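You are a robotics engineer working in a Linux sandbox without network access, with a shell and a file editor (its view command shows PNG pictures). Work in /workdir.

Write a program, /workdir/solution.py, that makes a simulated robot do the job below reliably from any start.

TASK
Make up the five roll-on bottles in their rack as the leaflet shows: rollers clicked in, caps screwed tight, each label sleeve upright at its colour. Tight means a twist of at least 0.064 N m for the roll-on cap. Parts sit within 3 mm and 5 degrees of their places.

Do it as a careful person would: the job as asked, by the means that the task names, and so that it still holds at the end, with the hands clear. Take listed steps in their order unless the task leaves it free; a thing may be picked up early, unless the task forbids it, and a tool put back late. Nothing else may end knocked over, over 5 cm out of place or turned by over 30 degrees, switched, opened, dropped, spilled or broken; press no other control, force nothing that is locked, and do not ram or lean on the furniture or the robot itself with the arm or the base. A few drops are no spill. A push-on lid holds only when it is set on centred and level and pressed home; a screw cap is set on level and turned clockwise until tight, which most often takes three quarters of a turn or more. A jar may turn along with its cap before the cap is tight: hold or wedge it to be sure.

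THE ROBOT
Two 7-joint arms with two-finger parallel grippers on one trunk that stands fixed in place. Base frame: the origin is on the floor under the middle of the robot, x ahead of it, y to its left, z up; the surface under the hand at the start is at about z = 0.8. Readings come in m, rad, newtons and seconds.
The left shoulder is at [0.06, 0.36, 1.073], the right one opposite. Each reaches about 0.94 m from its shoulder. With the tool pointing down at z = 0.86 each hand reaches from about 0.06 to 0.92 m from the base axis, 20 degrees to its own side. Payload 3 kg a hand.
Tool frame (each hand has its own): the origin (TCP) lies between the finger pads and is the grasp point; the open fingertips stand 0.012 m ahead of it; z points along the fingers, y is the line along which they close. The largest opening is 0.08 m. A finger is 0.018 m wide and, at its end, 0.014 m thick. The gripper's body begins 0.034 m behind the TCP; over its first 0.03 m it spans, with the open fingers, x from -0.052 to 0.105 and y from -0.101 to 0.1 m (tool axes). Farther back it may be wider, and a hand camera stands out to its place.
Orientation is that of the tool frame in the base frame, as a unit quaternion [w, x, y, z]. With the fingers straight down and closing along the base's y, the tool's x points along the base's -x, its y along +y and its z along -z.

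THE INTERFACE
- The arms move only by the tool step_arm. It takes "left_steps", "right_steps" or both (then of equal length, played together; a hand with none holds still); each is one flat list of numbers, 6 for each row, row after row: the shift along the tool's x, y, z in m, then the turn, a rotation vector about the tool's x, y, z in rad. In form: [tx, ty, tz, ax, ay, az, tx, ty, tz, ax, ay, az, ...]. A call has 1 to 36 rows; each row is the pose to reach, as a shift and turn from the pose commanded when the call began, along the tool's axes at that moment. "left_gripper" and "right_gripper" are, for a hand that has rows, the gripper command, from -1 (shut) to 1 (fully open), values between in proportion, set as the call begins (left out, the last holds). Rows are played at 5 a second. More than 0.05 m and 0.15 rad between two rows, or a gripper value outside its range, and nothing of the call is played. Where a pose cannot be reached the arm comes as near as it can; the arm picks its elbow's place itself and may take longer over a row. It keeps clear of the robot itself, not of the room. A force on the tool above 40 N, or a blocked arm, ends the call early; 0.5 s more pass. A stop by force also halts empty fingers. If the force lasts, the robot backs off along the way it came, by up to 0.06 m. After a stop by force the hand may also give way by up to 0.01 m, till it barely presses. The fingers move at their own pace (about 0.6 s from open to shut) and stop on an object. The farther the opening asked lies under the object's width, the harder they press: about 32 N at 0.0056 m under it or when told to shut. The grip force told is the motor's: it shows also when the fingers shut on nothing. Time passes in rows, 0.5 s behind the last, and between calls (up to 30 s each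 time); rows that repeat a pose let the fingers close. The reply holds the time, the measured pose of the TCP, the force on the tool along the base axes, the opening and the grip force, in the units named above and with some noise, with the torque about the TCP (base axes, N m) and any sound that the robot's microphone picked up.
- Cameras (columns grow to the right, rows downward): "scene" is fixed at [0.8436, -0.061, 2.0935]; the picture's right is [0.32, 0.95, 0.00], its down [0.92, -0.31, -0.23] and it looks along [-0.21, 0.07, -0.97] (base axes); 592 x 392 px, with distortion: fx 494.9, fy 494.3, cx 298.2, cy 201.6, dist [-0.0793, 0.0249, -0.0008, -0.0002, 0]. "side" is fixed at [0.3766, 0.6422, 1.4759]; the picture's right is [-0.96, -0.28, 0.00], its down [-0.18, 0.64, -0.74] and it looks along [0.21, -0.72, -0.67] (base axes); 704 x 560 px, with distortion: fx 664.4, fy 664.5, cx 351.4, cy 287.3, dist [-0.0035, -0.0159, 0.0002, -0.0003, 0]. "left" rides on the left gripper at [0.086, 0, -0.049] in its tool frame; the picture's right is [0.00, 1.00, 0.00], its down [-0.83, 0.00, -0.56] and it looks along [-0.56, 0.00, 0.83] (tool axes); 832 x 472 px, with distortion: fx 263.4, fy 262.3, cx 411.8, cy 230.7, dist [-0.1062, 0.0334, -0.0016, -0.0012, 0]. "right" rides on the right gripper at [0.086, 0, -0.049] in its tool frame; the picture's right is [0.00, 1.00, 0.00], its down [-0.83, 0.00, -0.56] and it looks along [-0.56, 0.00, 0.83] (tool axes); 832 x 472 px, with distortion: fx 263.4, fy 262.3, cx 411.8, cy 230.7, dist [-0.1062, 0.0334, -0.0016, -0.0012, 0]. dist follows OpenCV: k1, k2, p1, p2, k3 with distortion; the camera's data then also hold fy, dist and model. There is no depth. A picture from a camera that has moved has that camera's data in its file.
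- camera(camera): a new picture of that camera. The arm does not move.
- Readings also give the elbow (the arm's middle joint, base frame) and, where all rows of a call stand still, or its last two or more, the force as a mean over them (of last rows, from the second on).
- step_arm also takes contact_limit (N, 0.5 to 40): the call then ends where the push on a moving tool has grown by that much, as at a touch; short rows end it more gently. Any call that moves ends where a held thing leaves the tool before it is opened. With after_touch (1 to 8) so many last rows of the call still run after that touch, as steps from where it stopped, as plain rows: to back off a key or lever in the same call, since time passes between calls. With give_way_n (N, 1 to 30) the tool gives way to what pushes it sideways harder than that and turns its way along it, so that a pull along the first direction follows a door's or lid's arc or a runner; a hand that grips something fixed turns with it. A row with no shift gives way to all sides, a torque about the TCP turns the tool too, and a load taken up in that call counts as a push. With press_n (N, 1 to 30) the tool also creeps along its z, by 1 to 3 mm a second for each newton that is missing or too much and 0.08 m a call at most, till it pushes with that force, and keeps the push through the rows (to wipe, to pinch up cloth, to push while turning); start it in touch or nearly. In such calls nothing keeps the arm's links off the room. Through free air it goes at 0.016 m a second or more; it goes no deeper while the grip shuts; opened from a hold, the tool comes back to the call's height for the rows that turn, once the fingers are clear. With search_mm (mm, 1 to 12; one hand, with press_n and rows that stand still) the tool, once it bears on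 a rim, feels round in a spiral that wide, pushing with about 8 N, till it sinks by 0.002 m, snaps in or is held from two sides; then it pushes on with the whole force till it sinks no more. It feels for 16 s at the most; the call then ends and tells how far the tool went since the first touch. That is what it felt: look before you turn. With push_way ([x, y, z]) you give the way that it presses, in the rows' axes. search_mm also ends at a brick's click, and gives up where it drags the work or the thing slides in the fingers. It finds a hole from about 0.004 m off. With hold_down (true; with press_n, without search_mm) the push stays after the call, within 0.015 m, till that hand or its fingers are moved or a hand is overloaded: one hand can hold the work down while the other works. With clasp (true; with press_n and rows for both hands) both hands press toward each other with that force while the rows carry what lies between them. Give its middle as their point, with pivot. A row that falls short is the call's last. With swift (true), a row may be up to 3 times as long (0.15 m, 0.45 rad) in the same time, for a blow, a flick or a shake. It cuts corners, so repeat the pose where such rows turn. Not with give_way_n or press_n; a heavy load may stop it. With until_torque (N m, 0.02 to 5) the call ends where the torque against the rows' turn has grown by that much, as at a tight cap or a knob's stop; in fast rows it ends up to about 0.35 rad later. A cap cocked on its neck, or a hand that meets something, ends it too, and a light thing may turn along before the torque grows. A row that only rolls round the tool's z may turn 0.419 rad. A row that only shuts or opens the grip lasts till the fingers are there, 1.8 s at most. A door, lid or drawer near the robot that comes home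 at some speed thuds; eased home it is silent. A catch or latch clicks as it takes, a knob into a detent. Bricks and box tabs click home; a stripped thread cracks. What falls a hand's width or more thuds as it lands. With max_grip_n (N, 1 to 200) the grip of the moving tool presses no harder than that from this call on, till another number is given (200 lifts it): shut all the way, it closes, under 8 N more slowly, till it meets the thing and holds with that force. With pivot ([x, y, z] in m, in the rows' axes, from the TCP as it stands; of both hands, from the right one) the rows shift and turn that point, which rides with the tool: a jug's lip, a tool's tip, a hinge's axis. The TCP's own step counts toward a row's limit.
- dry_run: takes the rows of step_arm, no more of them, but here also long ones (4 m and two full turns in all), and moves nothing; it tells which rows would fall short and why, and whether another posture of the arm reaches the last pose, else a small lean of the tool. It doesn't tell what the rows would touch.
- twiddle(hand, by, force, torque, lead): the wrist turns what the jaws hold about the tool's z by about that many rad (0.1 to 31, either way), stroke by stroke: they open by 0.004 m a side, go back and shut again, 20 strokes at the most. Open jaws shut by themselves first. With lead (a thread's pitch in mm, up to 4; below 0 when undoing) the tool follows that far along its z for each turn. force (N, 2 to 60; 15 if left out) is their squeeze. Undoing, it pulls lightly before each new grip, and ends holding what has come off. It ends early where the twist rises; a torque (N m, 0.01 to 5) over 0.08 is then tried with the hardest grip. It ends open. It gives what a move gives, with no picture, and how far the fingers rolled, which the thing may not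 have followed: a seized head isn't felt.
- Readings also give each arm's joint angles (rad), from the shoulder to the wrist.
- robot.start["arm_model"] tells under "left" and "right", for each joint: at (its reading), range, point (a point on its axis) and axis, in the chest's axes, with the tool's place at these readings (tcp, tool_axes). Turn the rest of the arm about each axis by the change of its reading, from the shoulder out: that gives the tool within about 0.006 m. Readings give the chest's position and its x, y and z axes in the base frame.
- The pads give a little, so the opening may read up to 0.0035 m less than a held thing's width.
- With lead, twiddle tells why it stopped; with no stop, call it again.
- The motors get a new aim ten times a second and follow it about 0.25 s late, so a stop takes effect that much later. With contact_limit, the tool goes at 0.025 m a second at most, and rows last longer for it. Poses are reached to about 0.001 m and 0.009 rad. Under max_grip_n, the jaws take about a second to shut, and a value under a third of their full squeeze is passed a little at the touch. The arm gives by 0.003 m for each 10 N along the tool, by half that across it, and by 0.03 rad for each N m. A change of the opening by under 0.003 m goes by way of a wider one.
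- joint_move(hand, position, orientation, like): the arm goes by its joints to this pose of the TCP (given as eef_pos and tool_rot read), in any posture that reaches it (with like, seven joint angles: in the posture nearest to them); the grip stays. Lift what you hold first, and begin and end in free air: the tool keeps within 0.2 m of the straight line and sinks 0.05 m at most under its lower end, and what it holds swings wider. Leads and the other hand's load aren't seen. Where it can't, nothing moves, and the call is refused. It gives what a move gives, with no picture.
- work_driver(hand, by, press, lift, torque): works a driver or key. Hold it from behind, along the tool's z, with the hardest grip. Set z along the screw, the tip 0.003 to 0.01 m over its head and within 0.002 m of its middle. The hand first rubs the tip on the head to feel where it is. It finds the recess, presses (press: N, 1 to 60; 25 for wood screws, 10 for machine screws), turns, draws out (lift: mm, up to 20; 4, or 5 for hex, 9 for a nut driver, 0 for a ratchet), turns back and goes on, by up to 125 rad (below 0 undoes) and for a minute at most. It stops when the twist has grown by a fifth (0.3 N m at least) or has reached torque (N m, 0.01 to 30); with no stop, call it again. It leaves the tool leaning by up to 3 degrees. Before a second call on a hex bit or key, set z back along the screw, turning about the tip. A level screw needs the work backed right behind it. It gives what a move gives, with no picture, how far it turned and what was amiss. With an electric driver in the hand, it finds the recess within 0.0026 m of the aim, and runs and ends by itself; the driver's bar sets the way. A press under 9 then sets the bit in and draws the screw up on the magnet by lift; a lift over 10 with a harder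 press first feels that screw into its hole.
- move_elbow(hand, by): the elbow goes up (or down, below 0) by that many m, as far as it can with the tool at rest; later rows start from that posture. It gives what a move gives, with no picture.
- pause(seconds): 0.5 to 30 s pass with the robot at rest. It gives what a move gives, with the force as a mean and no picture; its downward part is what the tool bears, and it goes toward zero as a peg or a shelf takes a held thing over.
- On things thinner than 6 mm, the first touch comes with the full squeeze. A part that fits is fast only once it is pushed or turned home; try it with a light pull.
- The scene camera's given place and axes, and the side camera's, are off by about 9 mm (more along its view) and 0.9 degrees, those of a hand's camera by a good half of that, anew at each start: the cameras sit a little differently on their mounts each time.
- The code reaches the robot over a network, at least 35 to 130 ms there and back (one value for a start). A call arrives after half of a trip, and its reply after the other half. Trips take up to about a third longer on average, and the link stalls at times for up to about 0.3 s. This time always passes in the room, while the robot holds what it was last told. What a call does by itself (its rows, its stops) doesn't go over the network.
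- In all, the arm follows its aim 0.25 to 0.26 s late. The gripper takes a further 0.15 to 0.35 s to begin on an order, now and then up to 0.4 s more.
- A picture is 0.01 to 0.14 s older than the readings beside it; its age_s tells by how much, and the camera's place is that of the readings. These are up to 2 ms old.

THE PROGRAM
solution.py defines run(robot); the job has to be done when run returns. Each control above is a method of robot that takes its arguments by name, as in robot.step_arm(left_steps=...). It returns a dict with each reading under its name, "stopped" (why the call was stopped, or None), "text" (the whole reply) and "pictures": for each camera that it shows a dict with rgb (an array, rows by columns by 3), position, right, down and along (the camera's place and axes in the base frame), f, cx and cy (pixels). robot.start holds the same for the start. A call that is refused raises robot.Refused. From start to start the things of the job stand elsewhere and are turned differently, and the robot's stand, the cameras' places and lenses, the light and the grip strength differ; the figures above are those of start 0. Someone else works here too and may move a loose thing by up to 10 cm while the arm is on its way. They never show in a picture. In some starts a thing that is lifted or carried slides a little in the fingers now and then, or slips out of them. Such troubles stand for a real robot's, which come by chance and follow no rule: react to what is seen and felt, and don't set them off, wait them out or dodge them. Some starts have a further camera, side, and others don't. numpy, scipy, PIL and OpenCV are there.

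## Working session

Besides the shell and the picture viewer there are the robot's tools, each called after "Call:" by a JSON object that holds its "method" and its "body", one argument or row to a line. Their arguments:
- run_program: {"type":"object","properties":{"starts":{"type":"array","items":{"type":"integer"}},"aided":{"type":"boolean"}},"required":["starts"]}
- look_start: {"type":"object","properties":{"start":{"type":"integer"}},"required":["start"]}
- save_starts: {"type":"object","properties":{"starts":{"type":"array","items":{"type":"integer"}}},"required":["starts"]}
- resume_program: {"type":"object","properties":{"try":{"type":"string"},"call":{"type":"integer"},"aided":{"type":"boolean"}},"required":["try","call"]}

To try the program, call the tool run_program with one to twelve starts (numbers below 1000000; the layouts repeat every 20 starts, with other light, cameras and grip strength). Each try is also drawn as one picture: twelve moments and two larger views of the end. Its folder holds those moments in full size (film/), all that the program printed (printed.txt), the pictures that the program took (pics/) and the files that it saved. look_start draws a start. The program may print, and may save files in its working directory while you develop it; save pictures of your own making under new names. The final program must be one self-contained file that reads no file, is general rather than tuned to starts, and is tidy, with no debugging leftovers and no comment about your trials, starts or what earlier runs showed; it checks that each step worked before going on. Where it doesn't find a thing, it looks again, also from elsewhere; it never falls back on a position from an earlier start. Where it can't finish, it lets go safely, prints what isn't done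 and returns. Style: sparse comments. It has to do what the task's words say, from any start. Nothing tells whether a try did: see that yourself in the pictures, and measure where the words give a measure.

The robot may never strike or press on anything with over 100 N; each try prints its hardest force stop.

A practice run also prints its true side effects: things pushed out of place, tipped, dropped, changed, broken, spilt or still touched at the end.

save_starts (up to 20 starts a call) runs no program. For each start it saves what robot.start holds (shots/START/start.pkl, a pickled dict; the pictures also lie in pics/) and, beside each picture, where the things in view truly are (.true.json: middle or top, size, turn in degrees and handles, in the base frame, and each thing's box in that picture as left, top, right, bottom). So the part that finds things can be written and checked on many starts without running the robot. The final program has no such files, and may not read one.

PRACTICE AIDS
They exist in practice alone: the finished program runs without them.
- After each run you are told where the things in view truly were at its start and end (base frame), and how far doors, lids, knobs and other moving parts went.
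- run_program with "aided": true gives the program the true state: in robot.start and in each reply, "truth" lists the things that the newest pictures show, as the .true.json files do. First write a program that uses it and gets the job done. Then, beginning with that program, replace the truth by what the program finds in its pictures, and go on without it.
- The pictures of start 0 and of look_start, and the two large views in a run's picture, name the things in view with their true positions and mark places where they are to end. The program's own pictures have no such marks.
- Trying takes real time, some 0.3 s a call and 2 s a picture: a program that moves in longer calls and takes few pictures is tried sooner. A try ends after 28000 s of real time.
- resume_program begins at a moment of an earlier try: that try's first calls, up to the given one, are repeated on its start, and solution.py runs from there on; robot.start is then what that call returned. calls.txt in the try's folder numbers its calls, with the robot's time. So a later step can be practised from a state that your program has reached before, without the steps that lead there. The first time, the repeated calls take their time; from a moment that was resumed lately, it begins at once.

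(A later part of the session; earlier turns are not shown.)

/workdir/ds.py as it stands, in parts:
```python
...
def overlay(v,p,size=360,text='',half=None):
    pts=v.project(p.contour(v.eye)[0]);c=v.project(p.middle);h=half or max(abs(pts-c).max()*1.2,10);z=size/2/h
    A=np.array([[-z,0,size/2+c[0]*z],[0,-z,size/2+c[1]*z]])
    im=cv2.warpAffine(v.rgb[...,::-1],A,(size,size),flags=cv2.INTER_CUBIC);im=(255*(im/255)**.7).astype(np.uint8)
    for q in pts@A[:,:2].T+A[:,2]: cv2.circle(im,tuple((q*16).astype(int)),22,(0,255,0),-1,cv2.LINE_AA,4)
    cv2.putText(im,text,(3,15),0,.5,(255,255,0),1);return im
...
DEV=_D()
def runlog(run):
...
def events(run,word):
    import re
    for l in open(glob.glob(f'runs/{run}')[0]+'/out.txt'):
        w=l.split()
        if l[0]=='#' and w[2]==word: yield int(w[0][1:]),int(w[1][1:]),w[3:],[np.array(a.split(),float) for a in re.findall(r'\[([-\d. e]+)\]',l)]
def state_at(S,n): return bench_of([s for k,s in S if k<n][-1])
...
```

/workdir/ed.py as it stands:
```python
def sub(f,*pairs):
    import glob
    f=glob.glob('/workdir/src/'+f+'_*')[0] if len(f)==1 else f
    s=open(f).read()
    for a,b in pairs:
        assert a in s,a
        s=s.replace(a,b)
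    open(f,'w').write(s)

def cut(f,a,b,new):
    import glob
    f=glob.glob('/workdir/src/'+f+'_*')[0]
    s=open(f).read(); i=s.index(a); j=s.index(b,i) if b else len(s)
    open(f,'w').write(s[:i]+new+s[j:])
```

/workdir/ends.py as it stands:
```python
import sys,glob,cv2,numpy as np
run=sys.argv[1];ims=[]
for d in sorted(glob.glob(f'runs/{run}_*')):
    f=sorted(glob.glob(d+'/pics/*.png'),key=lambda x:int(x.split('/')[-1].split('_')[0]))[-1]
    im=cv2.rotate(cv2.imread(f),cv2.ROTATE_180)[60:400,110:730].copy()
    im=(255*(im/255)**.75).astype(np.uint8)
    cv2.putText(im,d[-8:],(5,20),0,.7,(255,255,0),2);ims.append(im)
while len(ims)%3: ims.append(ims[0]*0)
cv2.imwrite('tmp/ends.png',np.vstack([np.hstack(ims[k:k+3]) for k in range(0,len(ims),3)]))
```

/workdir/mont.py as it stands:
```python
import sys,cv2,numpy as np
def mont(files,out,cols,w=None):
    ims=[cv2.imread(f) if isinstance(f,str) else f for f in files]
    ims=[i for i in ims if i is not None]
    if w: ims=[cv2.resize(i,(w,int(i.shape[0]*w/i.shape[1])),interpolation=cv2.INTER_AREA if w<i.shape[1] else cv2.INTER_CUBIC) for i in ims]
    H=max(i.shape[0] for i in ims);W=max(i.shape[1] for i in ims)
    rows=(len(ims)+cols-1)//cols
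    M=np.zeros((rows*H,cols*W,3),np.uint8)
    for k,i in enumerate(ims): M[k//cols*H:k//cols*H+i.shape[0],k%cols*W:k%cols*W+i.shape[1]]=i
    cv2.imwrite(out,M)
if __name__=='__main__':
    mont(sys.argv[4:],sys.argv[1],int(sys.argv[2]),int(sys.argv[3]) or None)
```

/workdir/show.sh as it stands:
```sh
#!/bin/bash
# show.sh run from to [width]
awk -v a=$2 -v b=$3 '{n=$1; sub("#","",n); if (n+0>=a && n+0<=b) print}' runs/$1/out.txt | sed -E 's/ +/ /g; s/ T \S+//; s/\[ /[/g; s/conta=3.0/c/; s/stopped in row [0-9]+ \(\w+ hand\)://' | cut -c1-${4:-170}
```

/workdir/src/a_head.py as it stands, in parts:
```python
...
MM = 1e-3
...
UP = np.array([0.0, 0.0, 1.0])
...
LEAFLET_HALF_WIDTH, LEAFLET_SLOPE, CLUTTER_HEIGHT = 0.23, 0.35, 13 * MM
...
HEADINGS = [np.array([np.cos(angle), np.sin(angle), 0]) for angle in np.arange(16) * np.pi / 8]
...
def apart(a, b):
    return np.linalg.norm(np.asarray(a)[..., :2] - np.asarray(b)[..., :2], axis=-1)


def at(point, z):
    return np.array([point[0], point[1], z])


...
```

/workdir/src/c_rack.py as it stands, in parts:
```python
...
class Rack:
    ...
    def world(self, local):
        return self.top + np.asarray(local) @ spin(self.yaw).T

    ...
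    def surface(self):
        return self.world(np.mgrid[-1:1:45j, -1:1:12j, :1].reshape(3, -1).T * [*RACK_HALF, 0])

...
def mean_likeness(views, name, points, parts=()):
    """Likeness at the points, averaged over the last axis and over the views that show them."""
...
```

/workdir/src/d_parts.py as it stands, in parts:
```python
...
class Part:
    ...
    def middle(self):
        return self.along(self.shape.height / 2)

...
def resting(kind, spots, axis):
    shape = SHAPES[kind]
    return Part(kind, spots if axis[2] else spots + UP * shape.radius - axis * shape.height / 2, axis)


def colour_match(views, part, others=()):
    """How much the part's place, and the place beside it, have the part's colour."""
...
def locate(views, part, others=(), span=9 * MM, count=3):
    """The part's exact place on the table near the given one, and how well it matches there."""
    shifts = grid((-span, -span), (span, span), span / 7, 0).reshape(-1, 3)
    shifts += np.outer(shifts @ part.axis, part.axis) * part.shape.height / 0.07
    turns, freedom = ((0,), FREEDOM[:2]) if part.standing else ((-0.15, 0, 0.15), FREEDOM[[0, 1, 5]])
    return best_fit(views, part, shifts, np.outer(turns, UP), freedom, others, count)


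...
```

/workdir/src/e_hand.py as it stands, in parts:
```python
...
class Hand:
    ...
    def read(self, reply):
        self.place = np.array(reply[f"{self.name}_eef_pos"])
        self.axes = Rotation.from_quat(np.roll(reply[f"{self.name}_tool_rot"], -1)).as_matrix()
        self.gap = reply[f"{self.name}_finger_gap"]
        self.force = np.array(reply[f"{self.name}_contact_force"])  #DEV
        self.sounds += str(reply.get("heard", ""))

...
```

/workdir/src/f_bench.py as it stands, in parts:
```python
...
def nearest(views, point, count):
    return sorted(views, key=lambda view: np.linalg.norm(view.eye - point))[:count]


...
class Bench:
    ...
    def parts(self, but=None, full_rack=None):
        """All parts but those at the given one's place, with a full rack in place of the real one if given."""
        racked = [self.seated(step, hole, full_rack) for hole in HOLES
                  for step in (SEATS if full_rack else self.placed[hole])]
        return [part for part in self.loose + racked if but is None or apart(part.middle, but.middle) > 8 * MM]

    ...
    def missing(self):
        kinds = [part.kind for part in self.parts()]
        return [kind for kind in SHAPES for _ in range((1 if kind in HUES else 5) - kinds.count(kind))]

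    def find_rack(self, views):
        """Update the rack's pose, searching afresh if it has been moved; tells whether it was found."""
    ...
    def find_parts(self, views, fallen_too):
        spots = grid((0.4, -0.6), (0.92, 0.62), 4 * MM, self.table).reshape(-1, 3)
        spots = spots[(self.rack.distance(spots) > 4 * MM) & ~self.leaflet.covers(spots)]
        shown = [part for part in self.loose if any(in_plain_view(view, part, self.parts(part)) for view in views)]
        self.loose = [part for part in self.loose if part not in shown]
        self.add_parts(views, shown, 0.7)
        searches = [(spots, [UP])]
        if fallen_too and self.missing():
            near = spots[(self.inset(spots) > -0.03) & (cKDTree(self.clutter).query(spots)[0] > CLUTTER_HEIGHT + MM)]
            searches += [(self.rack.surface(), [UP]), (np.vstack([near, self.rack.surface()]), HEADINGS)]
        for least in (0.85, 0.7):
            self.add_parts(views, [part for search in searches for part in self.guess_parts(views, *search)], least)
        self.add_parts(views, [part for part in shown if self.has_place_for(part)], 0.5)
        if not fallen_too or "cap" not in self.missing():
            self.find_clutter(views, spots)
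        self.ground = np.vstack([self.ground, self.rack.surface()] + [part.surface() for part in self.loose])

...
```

View /workdir/tmp/w.png

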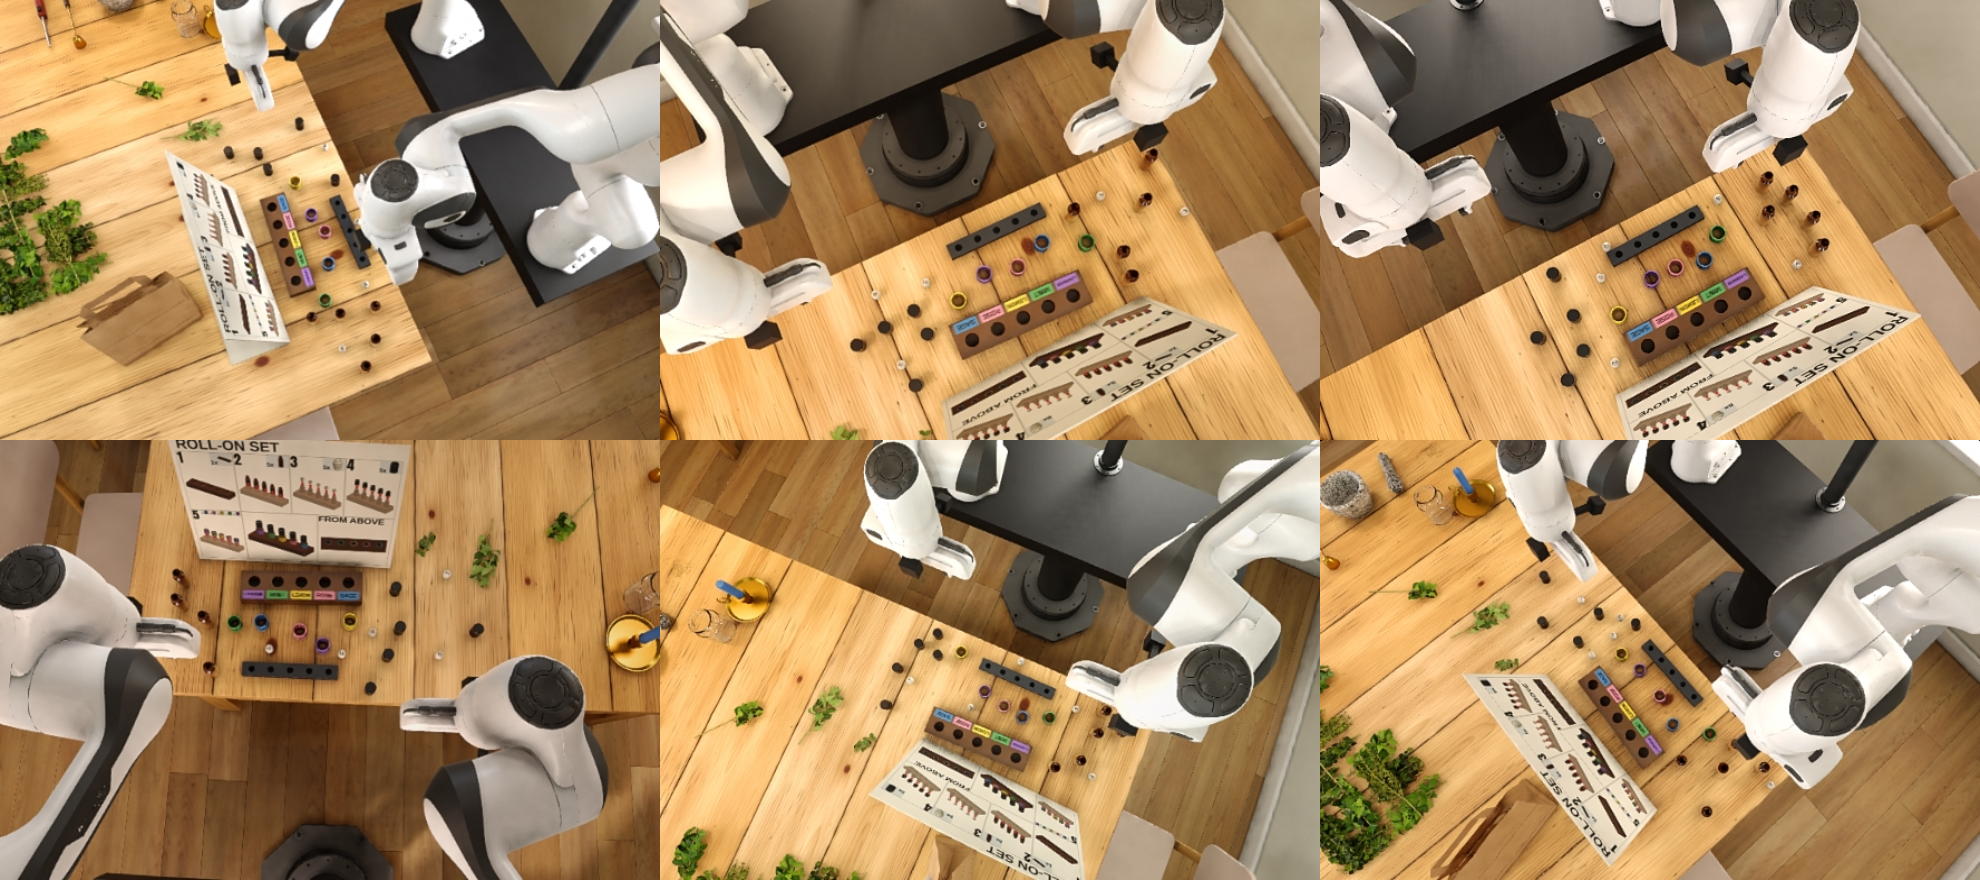

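View /workdir/tmp/seq.png

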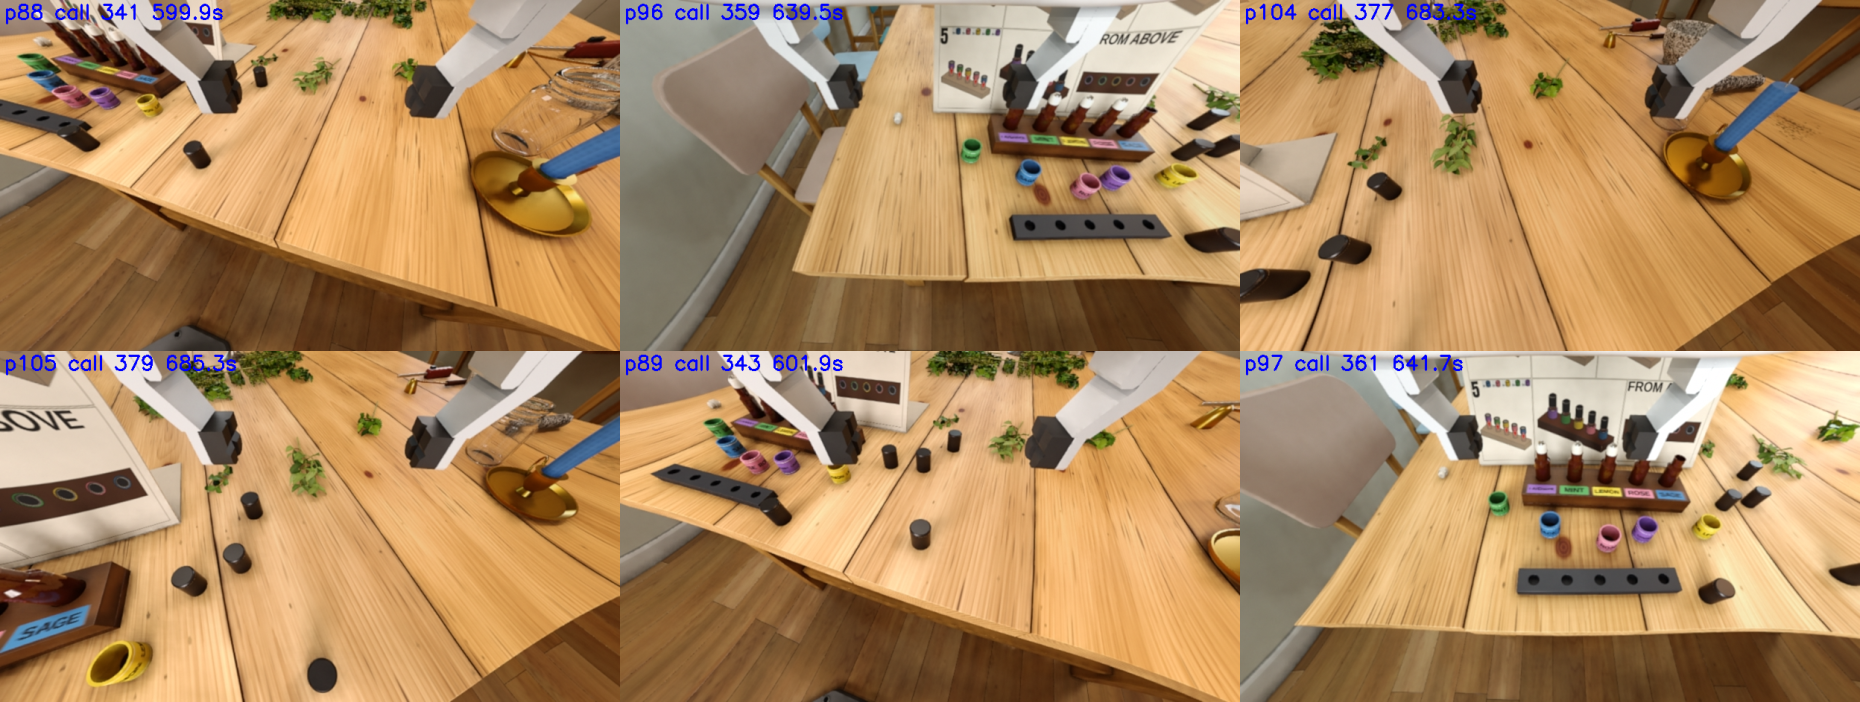

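```bash
cd /workdir && cat tmp/e3.py; for d in runs/023_*; do echo $d $(tail -3 $d/printed.txt | cut -c1-60 | tr '\n' '|'); done; cat > t_lost.py <<'EOF'
exec(open('ds.py').read())
import sys
DEV.quiet=True
def surveys(run):
    P,S=runlog(run)
    ends=sorted({(n,p) for n,p,w,a in events(run,'found')})
    return P,S,[(n,P[p-7:p+1]) for n,p in ends if p>22]
if len(sys.argv)>1:
  for arg in sys.argv[1:]:
    run,k=arg.split(':');P,S,U=surveys(run)
    for n,V in U[-int(k):]:
        b=state_at(S,n);before=b.missing();got=[];DEV.log=lambda *a: got.append(a);t0=time.time()
        b.find_rack(V);b.find_parts(V,True)
        print(run,n,'before',before,'after',b.missing(),'%.0fs'%(time.time()-t0),[(p.kind,(p.middle*1e3).round(),p.axis.round(1),b.inset([p.middle]).round(3),max(round(float(g[-1]),2) for g in got if g[0]=='found' and apart(g[2]*MM,p.middle)<.04 and g[1]==p.kind)) for p in b.loose if not p.standing],flush=True)
        for v in V: v.maps={}
EOF
python - <<'EOF'
exec(open('ed.py').read())
sub('f',("""            near = spots[(self.inset(spots) > -0.03) & (cKDTree(self.clutter).query(spots)[0] > CLUTTER_HEIGHT + MM)]
            searches += [(self.rack.surface(), [UP]), (np.vstack([near, self.rack.surface()]), HEADINGS)]
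""","""            bare = spots[cKDTree(self.clutter).query(spots)[0] > CLUTTER_HEIGHT + MM]
            inset, rack_top = self.inset(bare), self.rack.surface()
            searches += [(rack_top, [UP]), (rack_top, HEADINGS), (bare[inset > -0.03], HEADINGS),
                         (bare[(inset <= -0.03) & (inset > -0.16)], HEADINGS)]
"""))
EOF
python - 032_start86:3 < t_lost.py
```

```text
def run(robot):
    DEV.begin(robot)
    rng = np.random.default_rng(int(abs(robot.start['left_eef_pos'][1]) * 1e6) + int(robot.start['pictures']['left']['f'] * 100))
    when = {s: int(rng.integers(0, 5)) for s in SEATS}; count = Counter(); pending = []
    insert, follow = Job.insert, Hand.follow
    def my_insert(self, hand, step, hole):
        if count[step] == when[step]: pending.append(1)
        count[step] += 1
        return insert(self, hand, step, hole)
    def my_follow(self, poses, gap=None, **o):
        if pending and self.load and len(poses) > 5:
            pending.clear(); k = int(rng.integers(1, len(poses) - 4))
            follow(self, poses[:k]); load = self.load
            DEV.log('DROP', load.kind, self.place * 1e3)
            follow(self, poses[k:], opening(load))
            self.grip(0)
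        return follow(self, poses, gap, **o)
    Job.insert, Hand.follow = my_insert, my_follow
    Job(robot).work()
runs/023_start22 Setback: a roller is missing.|Setback: a roller is missing.|Not done: roller at green, cap at purple, cap at green, cap |
runs/023_start27 Setback: the cap does not go in.|Setback: the cap does not go in.|Not done: cap at yellow, sleeve at purple, sleeve at green, |
runs/023_start28 Setback: a bottle is out of reach.|Setback: a bottle is out of reach.|Not done: bottle at blue, roller at purple, roller at green,|
runs/023_start33 Setback: the cap is not in the fingers.|Setback: the blue sleeve is not in the fingers.|All five bottles are made up.|
runs/023_start37 Setback: the roller does not click in.|Setback: the roller does not click in.|Not done: roller at pink, cap at purple, cap at green, cap a|
runs/023_start39 Setback: a bottle is missing.|Setback: a bottle is missing.|Not done: bottle at blue, roller at purple, roller at green,|
runs/023_start45 Setback: the cap is not in the fingers.|Setback: the green sleeve is not in the fingers.|All five bottles are made up.|
runs/023_start64 Setback: a cap is missing.|Setback: a cap is missing.|Not done: cap at pink, sleeve at purple, sleeve at green, sl|
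032_start86 356 before ['roller'] after [] 25s [('roller', array([769., 417., 808.]), array([1. , 0.1, 0. ]), array([0.01]), 0.89)]
032_start86 374 before ['roller'] after [] 25s [('roller', array([768., 417., 808.]), array([1. , 0.1, 0. ]), array([0.01]), 0.86)]
032_start86 392 before ['roller'] after ['roller'] 48s []
```

```bash
cd /workdir && for s in 22 27 28 37 39 64; do echo "== $s"; grep -E "DROP" runs/023_start$s/out.txt | tail -1; n=$(grep -E "DROP" runs/023_start$s/out.txt | tail -1 | sed -E 's/#([0-9]+).*/\1/'); ./show.sh 023_start$s $n $((n+400)) 600 | grep -oE "^ *[0-9]+ |MOVED [^]]*\] y-?[0-9]+ t[0-9]+|SETBACK.*|RELAY.*|INSTALL.*|FELL.*" | awk '/^ *[0-9]+ $/{n=$1;next}{print n,$0}' | uniq -f1 | head -14 | cut -c1-110; done; python - 023 < ends.py
```

```text
== 22
#230 p65 DROP roller [ 669.5 -244.8  930.6]
232 SETBACK the roller is not in the fingers
248 INSTALL left roller 0 [613.14 294.46 800.3 ] [-0. 0. -1.]
272 INSTALL right roller 4 [670.08 -77.84 800.3 ] [-0. 0. -1.]
294 INSTALL right roller 3 [514.91 -8.02 800.3 ] [-0. 0. -1.]
322 INSTALL right roller 2 [570.43 163.58 800.3 ] [-0. 0. -1.]
346 RELAY right roller [684.47 -227.77 808.1 ] [504.63 -198.97 808.1 ]
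361 INSTALL right roller 1 [504.63 -198.97 808.1 ] [-0.59 0. -0.81]
362 SETBACK the roller is not where it was seen
381 SETBACK a roller is missing
== 27
#549 p92 DROP cap [ 727.1 -167.2  934.6]
551 SETBACK the cap is not in the fingers
567 INSTALL right cap 3 [790.18 -222.68 800.3 ] [-0.2 0. -0.98]
644 RELAY right cap [725.79 -151.82 812.3 ] [706.05 -195.93 812.3 ]
657 INSTALL right cap 2 [706.05 -195.93 812.3 ] [-0.59 0. -0.81]
659 SETBACK the cap is not where it was seen
678 INSTALL right cap 2 [709.45 -143.81 800.3 ] [-0. 0. -1.]
755 SETBACK the cap does not go in
787 INSTALL left cap 2 [662.07 80.56 800.3 ] [-0. 0. -1.]
851 SETBACK the cap does not go in
883 INSTALL right cap 2 [660.85 80.24 800.3 ] [-0. 0. -1.]
== 28
#58 p20 DROP bottle [763.6 227.1 929.8]
59 MOVED roll-on bottle[0.723, 0.176, 0.812] y-8 t90
59 MOVED roller insert[0.697, 0.174, 0.812] y-175 t0
60 SETBACK the bottle is not in the fingers
76 INSTALL left bottle 0 [691.93 314.44 800.3 ] [-0. 0. -1.]
98 INSTALL left bottle 1 [669.09 218.21 800.3 ] [-0. 0. -1.]
118 INSTALL left bottle 2 [584.17 294.31 800.3 ] [-0. 0. -1.]
138 INSTALL left bottle 3 [537.22 291.44 800.3 ] [-0. 0. -1.]
154 RELAY left roller [696.62 174.92 800.3 ] [675.25 223.86 800.3 ]
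166 SETBACK a bottle is out of reach
== 37
#285 p62 DROP roller [ 779.8 -186.7  843.4]
287 SETBACK the roller is not in the fingers
306 INSTALL left roller 0 [766.58 291.3 800.3 ] [-0. 0. -1.]
337 INSTALL left roller 1 [660.8 149.42 800.3 ] [-0. 0. -1.]
366 INSTALL left roller 2 [667.6 -119.4 800.3] [-0. 0. -1.]
390 INSTALL right roller 4 [563.19 -48.41 800.3 ] [-0. 0. -1.]
417 SETBACK a roller is missing
455 INSTALL right roller 3 [814.47 -200.5 800.3 ] [-0. 0. -1.]
483 SETBACK the roller does not click in
== 39
#80 p25 DROP bottle [681.3 250.3 958.2]
81 MOVED green label sleeve[0.65, 0.225, 0.813] y104 t0
81 MOVED roll-on bottle[0.652, 0.123, 0.812] y99 t90
81 MOVED pink label sleeve[0.637, 0.094, 0.813] y-89 t0
81 MOVED blue label sleeve[0.589, 0.181, 0.813] y-81 t0
82 SETBACK the bottle is not in the fingers
98 INSTALL left bottle 2 [553.31 353.98 800.2 ] [-0. 0. -1.]
118 INSTALL left bottle 3 [622.79 282.23 800.2 ] [-0. 0. -1.]
139 SETBACK a bottle is missing
== 64
#405 p96 DROP cap [727.9  47.1 933.3]
407 SETBACK the cap is not in the fingers
423 INSTALL right cap 4 [766.84 -163.66 800.3 ] [-0. 0. -1.]
475 INSTALL left cap 0 [584.79 -104.12 800.3 ] [-0. 0. -1.]
526 INSTALL left cap 1 [735.42 -117.1 800.3 ] [-0.2 0. -0.98]
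586 INSTALL left cap 2 [675.72 -179.44 800.3 ] [-0.2 0. -0.98]
644 SETBACK a cap is missing
662 SETBACK a cap is out of reach
698 SETBACK a cap is missing
```

View /workdir/tmp/ends.png

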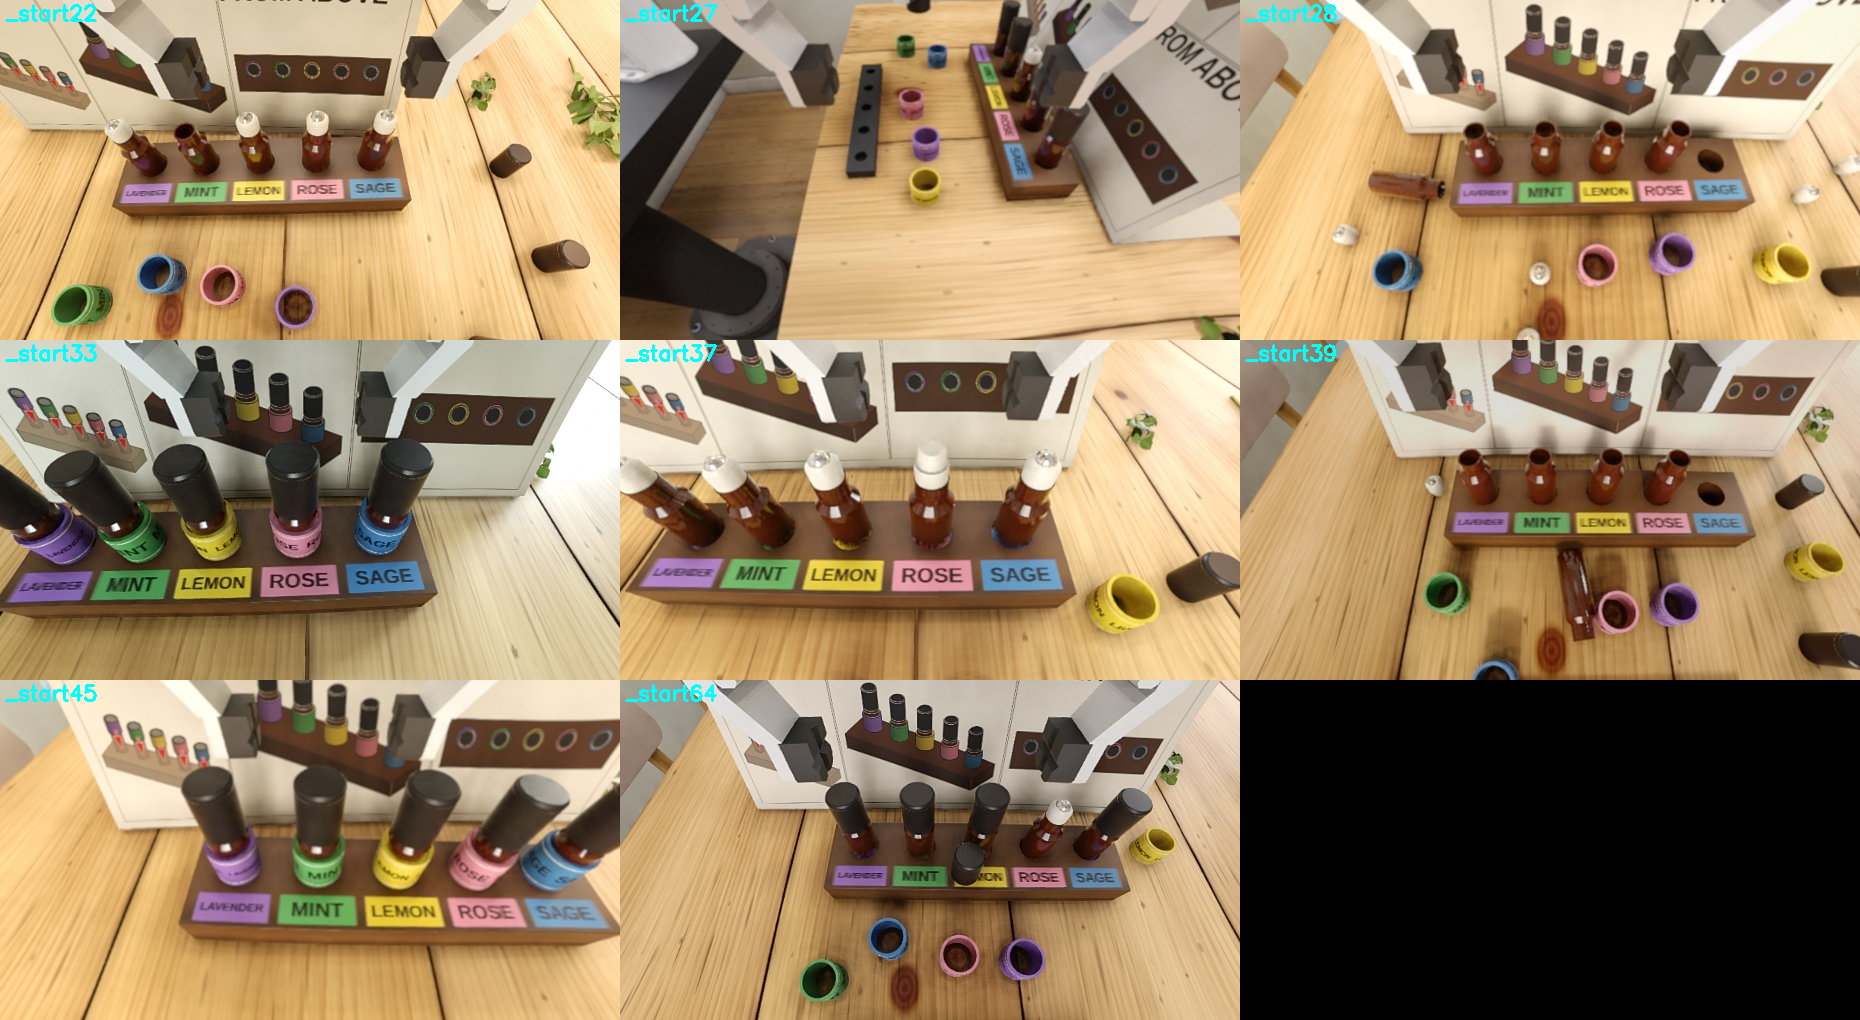

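```bash
cd /workdir && (python - 023_start39:3 < t_lost.py > tmp/a.txt 2>&1 &); python - 023_start64:3 < t_lost.py; sleep 20; cat tmp/a.txt; grep "found bottle" runs/023_start39/out.txt | tail -22 | sort -u -k5,7; grep "found cap" runs/023_start64/out.txt | tail -60 | sort -k13 -n | awk '$NF>0.6' | head -20
```

```text
023_start64 717 before ['cap'] after ['cap'] 28s []
023_start64 735 before ['cap'] after ['cap'] 26s []
023_start64 753 before ['cap'] after [] 12s [('cap', array([540.,  49., 812.]), array([-0.,  1.,  0.]), array([0.01]), 1.01)]
023_start39 212 before ['bottle'] after ['bottle'] 27s []
023_start39 230 before ['bottle'] after ['bottle'] 26s []
023_start39 248 before ['bottle'] after [] 24s [('bottle', array([ 491., -159.,  812.]), array([0., 1., 0.]), array([0.01]), 0.76)]
#212 p73 found bottle [ 478.37 -537.73  800.2 ] [0. 0. 1.] 0.85 0.43
#230 p81 found bottle [ 487.29 -573.98  800.2 ] [0. 0. 1.] 0.85 0.41
#194 p65 found bottle [ 492.37 -587.79  800.2 ] [0. 0. 1.] 0.85 0.51
#248 p89 found bottle [ 495.88 -588.13  800.2 ] [0. 0. 1.] 0.85 0.65
#248 p89 found bottle [ 505.03 -150.46  800.2 ] [0. 0. 1.] 0.85 0.29
#212 p73 found bottle [ 620.16 -600.56  800.2 ] [0. 0. 1.] 0.85 0.45
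#194 p65 found bottle [584.56  94.5  812.2 ] [0.01 1.   0.  ] 0.85 0.56
#248 p89 found bottle [584.73  98.71 812.2 ] [-0.01  1.    0.  ] 0.85 0.54
#248 p89 found bottle [605.2  142.32 800.2 ] [0. 0. 1.] 0.85 0.45
#194 p65 found bottle [606.94 142.78 800.2 ] [0. 0. 1.] 0.85 0.52
#194 p65 found bottle [718.65 182.2  828.2 ] [0. 0. 1.] 0.85 0.51
#717 p152 found cap [768.99 199.36 828.3 ] [0. 0. 1.] 0.7 0.61
#717 p152 found cap [768.99 199.36 828.3 ] [0. 0. 1.] 0.85 0.61
#224 p60 found cap [ 584.82 -104.07  800.3 ] [0. 0. 1.] 0.7 1.04
#224 p60 found cap [ 671.94 -105.07  800.3 ] [0. 0. 1.] 0.7 1.03
#224 p60 found cap [ 675.75 -179.47  800.3 ] [0. 0. 1.] 0.7 1.03
#224 p60 found cap [ 735.7  -117.25  800.3 ] [0. 0. 1.] 0.7 1.03
#224 p60 found cap [ 767.27 -163.62  800.3 ] [0. 0. 1.] 0.7 1.05
#275 p74 found cap [ 585.02 -104.15  800.3 ] [0. 0. 1.] 0.7 1.03
#275 p74 found cap [ 671.96 -105.25  800.3 ] [0. 0. 1.] 0.7 1.07
#275 p74 found cap [ 675.87 -179.55  800.3 ] [0. 0. 1.] 0.7 1.05
#275 p74 found cap [ 735.64 -117.35  800.3 ] [0. 0. 1.] 0.7 1.05
#275 p74 found cap [ 767.23 -163.86  800.3 ] [0. 0. 1.] 0.7 1.01
#424 p104 found cap [ 584.79 -104.12  800.3 ] [0. 0. 1.] 0.7 0.9
#424 p104 found cap [ 675.72 -179.44  800.3 ] [0. 0. 1.] 0.7 1.07
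#424 p104 found cap [ 735.42 -117.1   800.3 ] [0. 0. 1.] 0.7 1.02
#424 p104 found cap [ 766.84 -163.66  800.3 ] [0. 0. 1.] 0.7 1.06
#65 p25 found cap [ 584.83 -104.26  800.3 ] [0. 0. 1.] 0.7 0.82
#65 p25 found cap [ 671.86 -105.29  800.3 ] [0. 0. 1.] 0.7 1.01
#65 p25 found cap [ 675.63 -179.68  800.3 ] [0. 0. 1.] 0.7 1.07
#65 p25 found cap [ 735.5  -117.41  800.3 ] [0. 0. 1.] 0.7 0.98
```

```bash
cd /workdir && cat > tmp/q.py <<'EOF'
import sys
sys.argv=sys.argv[:1]
exec(open('t_lost.py').read())
ims=[]
for run,p in (('023_start39',resting('bottle',np.array([.652,.123,.8002]),np.array([-np.cos(.16),-np.sin(.16),0]))),('023_start64',None),('032_start86',resting('roller',np.array([.768,.416,.8002]),np.array([1.,.05,0])))):
    P,S,U=surveys(run)
    for n,V in U[-3:]:
        b=state_at(S,n);b.find_rack(V)
        if p is None:
            c=[locate(nearest(V,b.rack.top,4),Part('cap',b.rack.world([x,-.02,0])),b.parts()) for x in (-.02,-.01,0,.01)];p=max(c,key=lambda c:c[1])[0]
        f,m=locate(nearest(V,p.foot,4),p,b.parts())
        sh=p.shape;tall=sh.height if p.standing else 2*sh.radius
        print(run,n,(f.middle*1e3).round(),'m %.2f'%m,'colour all',np.round(colour_match(V,f),2),'w others',np.round(colour_match(V,f,b.parts()),2),'near',np.round(colour_match(nearest(V,p.foot,4),f,b.parts()),2),'likely',mean_likeness(V,p.kind,at(f.middle,f.middle[2]-tall/2)[None,None]+[[-0.7*sh.radius,0,z*tall] for z in (.3,.8)],b.parts()),len(b.clutter))
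        ims+=[overlay(v,f,230,half=50) for v in nearest(V,p.foot,2)]
mont(ims,'tmp/w.png',6,230)
EOF
python - < tmp/q.py; sed -n 40,145p src/c_rack.py | grep -n "def mean_likeness" -A10
```

```text
023_start39 212 [651. 122. 812.] m 0.99 colour all [0.69 0.25] w others [0.8 0.3] near [0.79 0.34] likely [0.76] 5000
023_start39 230 [651. 122. 812.] m 1.00 colour all [0.72 0.25] w others [0.77 0.3 ] near [0.8  0.38] likely [0.74] 1208
023_start39 248 [651. 122. 812.] m 1.11 colour all [0.77 0.36] w others [0.8  0.38] near [0.8 0.4] likely [0.52] 2944
023_start64 717 [749.  93. 844.] m 0.94 colour all [0.98 0.79] w others [0.98 0.79] near [0.97 0.76] likely [0.91] 2624
023_start64 735 [749.  93. 844.] m 0.94 colour all [0.98 0.77] w others [0.98 0.74] near [0.97 0.74] likely [0.96] 2624
023_start64 753 [750.  93. 844.] m 0.88 colour all [0.98 0.71] w others [0.98 0.69] near [0.96 0.68] likely [0.94] 2624
032_start86 356 [768. 418. 808.] m 0.87 colour all [0.7 0. ] w others [0.7 0. ] near [0.82 0.  ] likely [0.81] 1972
032_start86 374 [768. 417. 808.] m 0.86 colour all [0.75 0.  ] w others [0.75 0.  ] near [0.82 0.  ] likely [0.87] 1748
032_start86 392 [769. 417. 808.] m 0.73 colour all [0.7 0. ] w others [0.7 0. ] near [0.75 0.  ] likely [0.85] 4280
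7:def mean_likeness(views, name, points, parts=()):
8-    """Likeness at the points, averaged over the last axis and over the views that show them."""
9-    total = weight = 0
10-    for view in views:
11-        seen = view.shows(points, parts)
12-        total = total + (view.sample(name, view.project(points)) * seen).sum(-1)
13-        weight = weight + seen.sum(-1)
14-    return total / (weight + 0.5)
15-
16-
17-def label_colours(views, rack):
```

View /workdir/tmp/w.png

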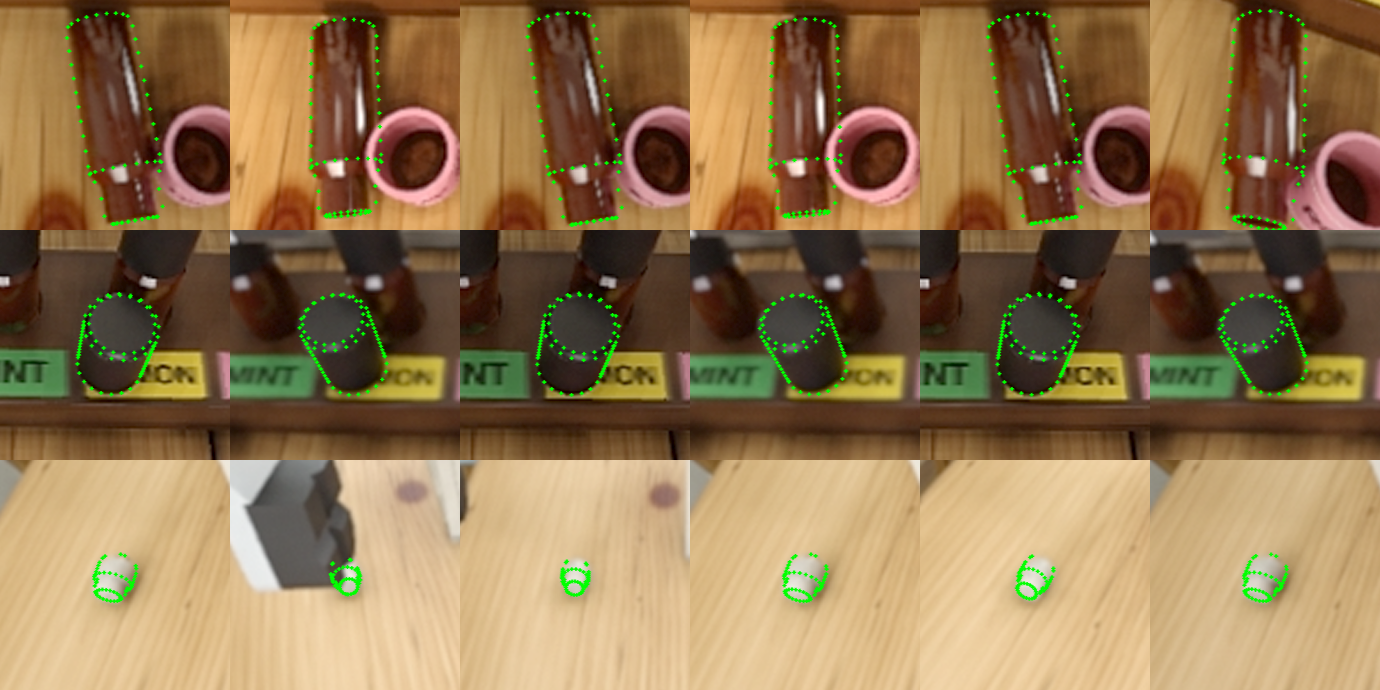

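```bash
cd /workdir && ls && python build.py final && python lint.py; wc -l solution.py src/*.py; cat build.py
```

```text
ba0.py
base.py
build.py
capangle.py
dev.py
ds.py
ed.py
ends.py
exp.py
geo.py
layouts.py
lint.py
mont.py
pics
plansim.py
rackfit0.py
rackfit1.py
runs
seq.py
shots
show.sh
slide2.py
slides.py
solution.py
src
src_v2
src_v3
src_v4
src_v5
src_v6
start0
t_det.py
t_fallen.py
t_find.py
t_lost.py
t_rack.py
tmp
wedge.py
wstat.py
1520 lines
unused globals {'run', 'SLEEVE', 'hole'}
unused attrs {'__init__'}
unknown attrs set()
long lines []
  1520 solution.py
    82 src/a_head.py
   121 src/b_view.py
   143 src/c_rack.py
   241 src/d_parts.py
   216 src/e_hand.py
   191 src/f_bench.py
   553 src/g_job.py
  3067 total
import sys,glob
s=''.join(open(f).read() for f in sorted(glob.glob('src/*.py')))
if 'final' in sys.argv: s=''.join(l for l in s.splitlines(True) if '#DEV' not in l)
else: s+=open('dev.py').read()
open('solution.py','w').write(s); compile(s,'s','exec'); print(len(s.splitlines()),'lines')
```

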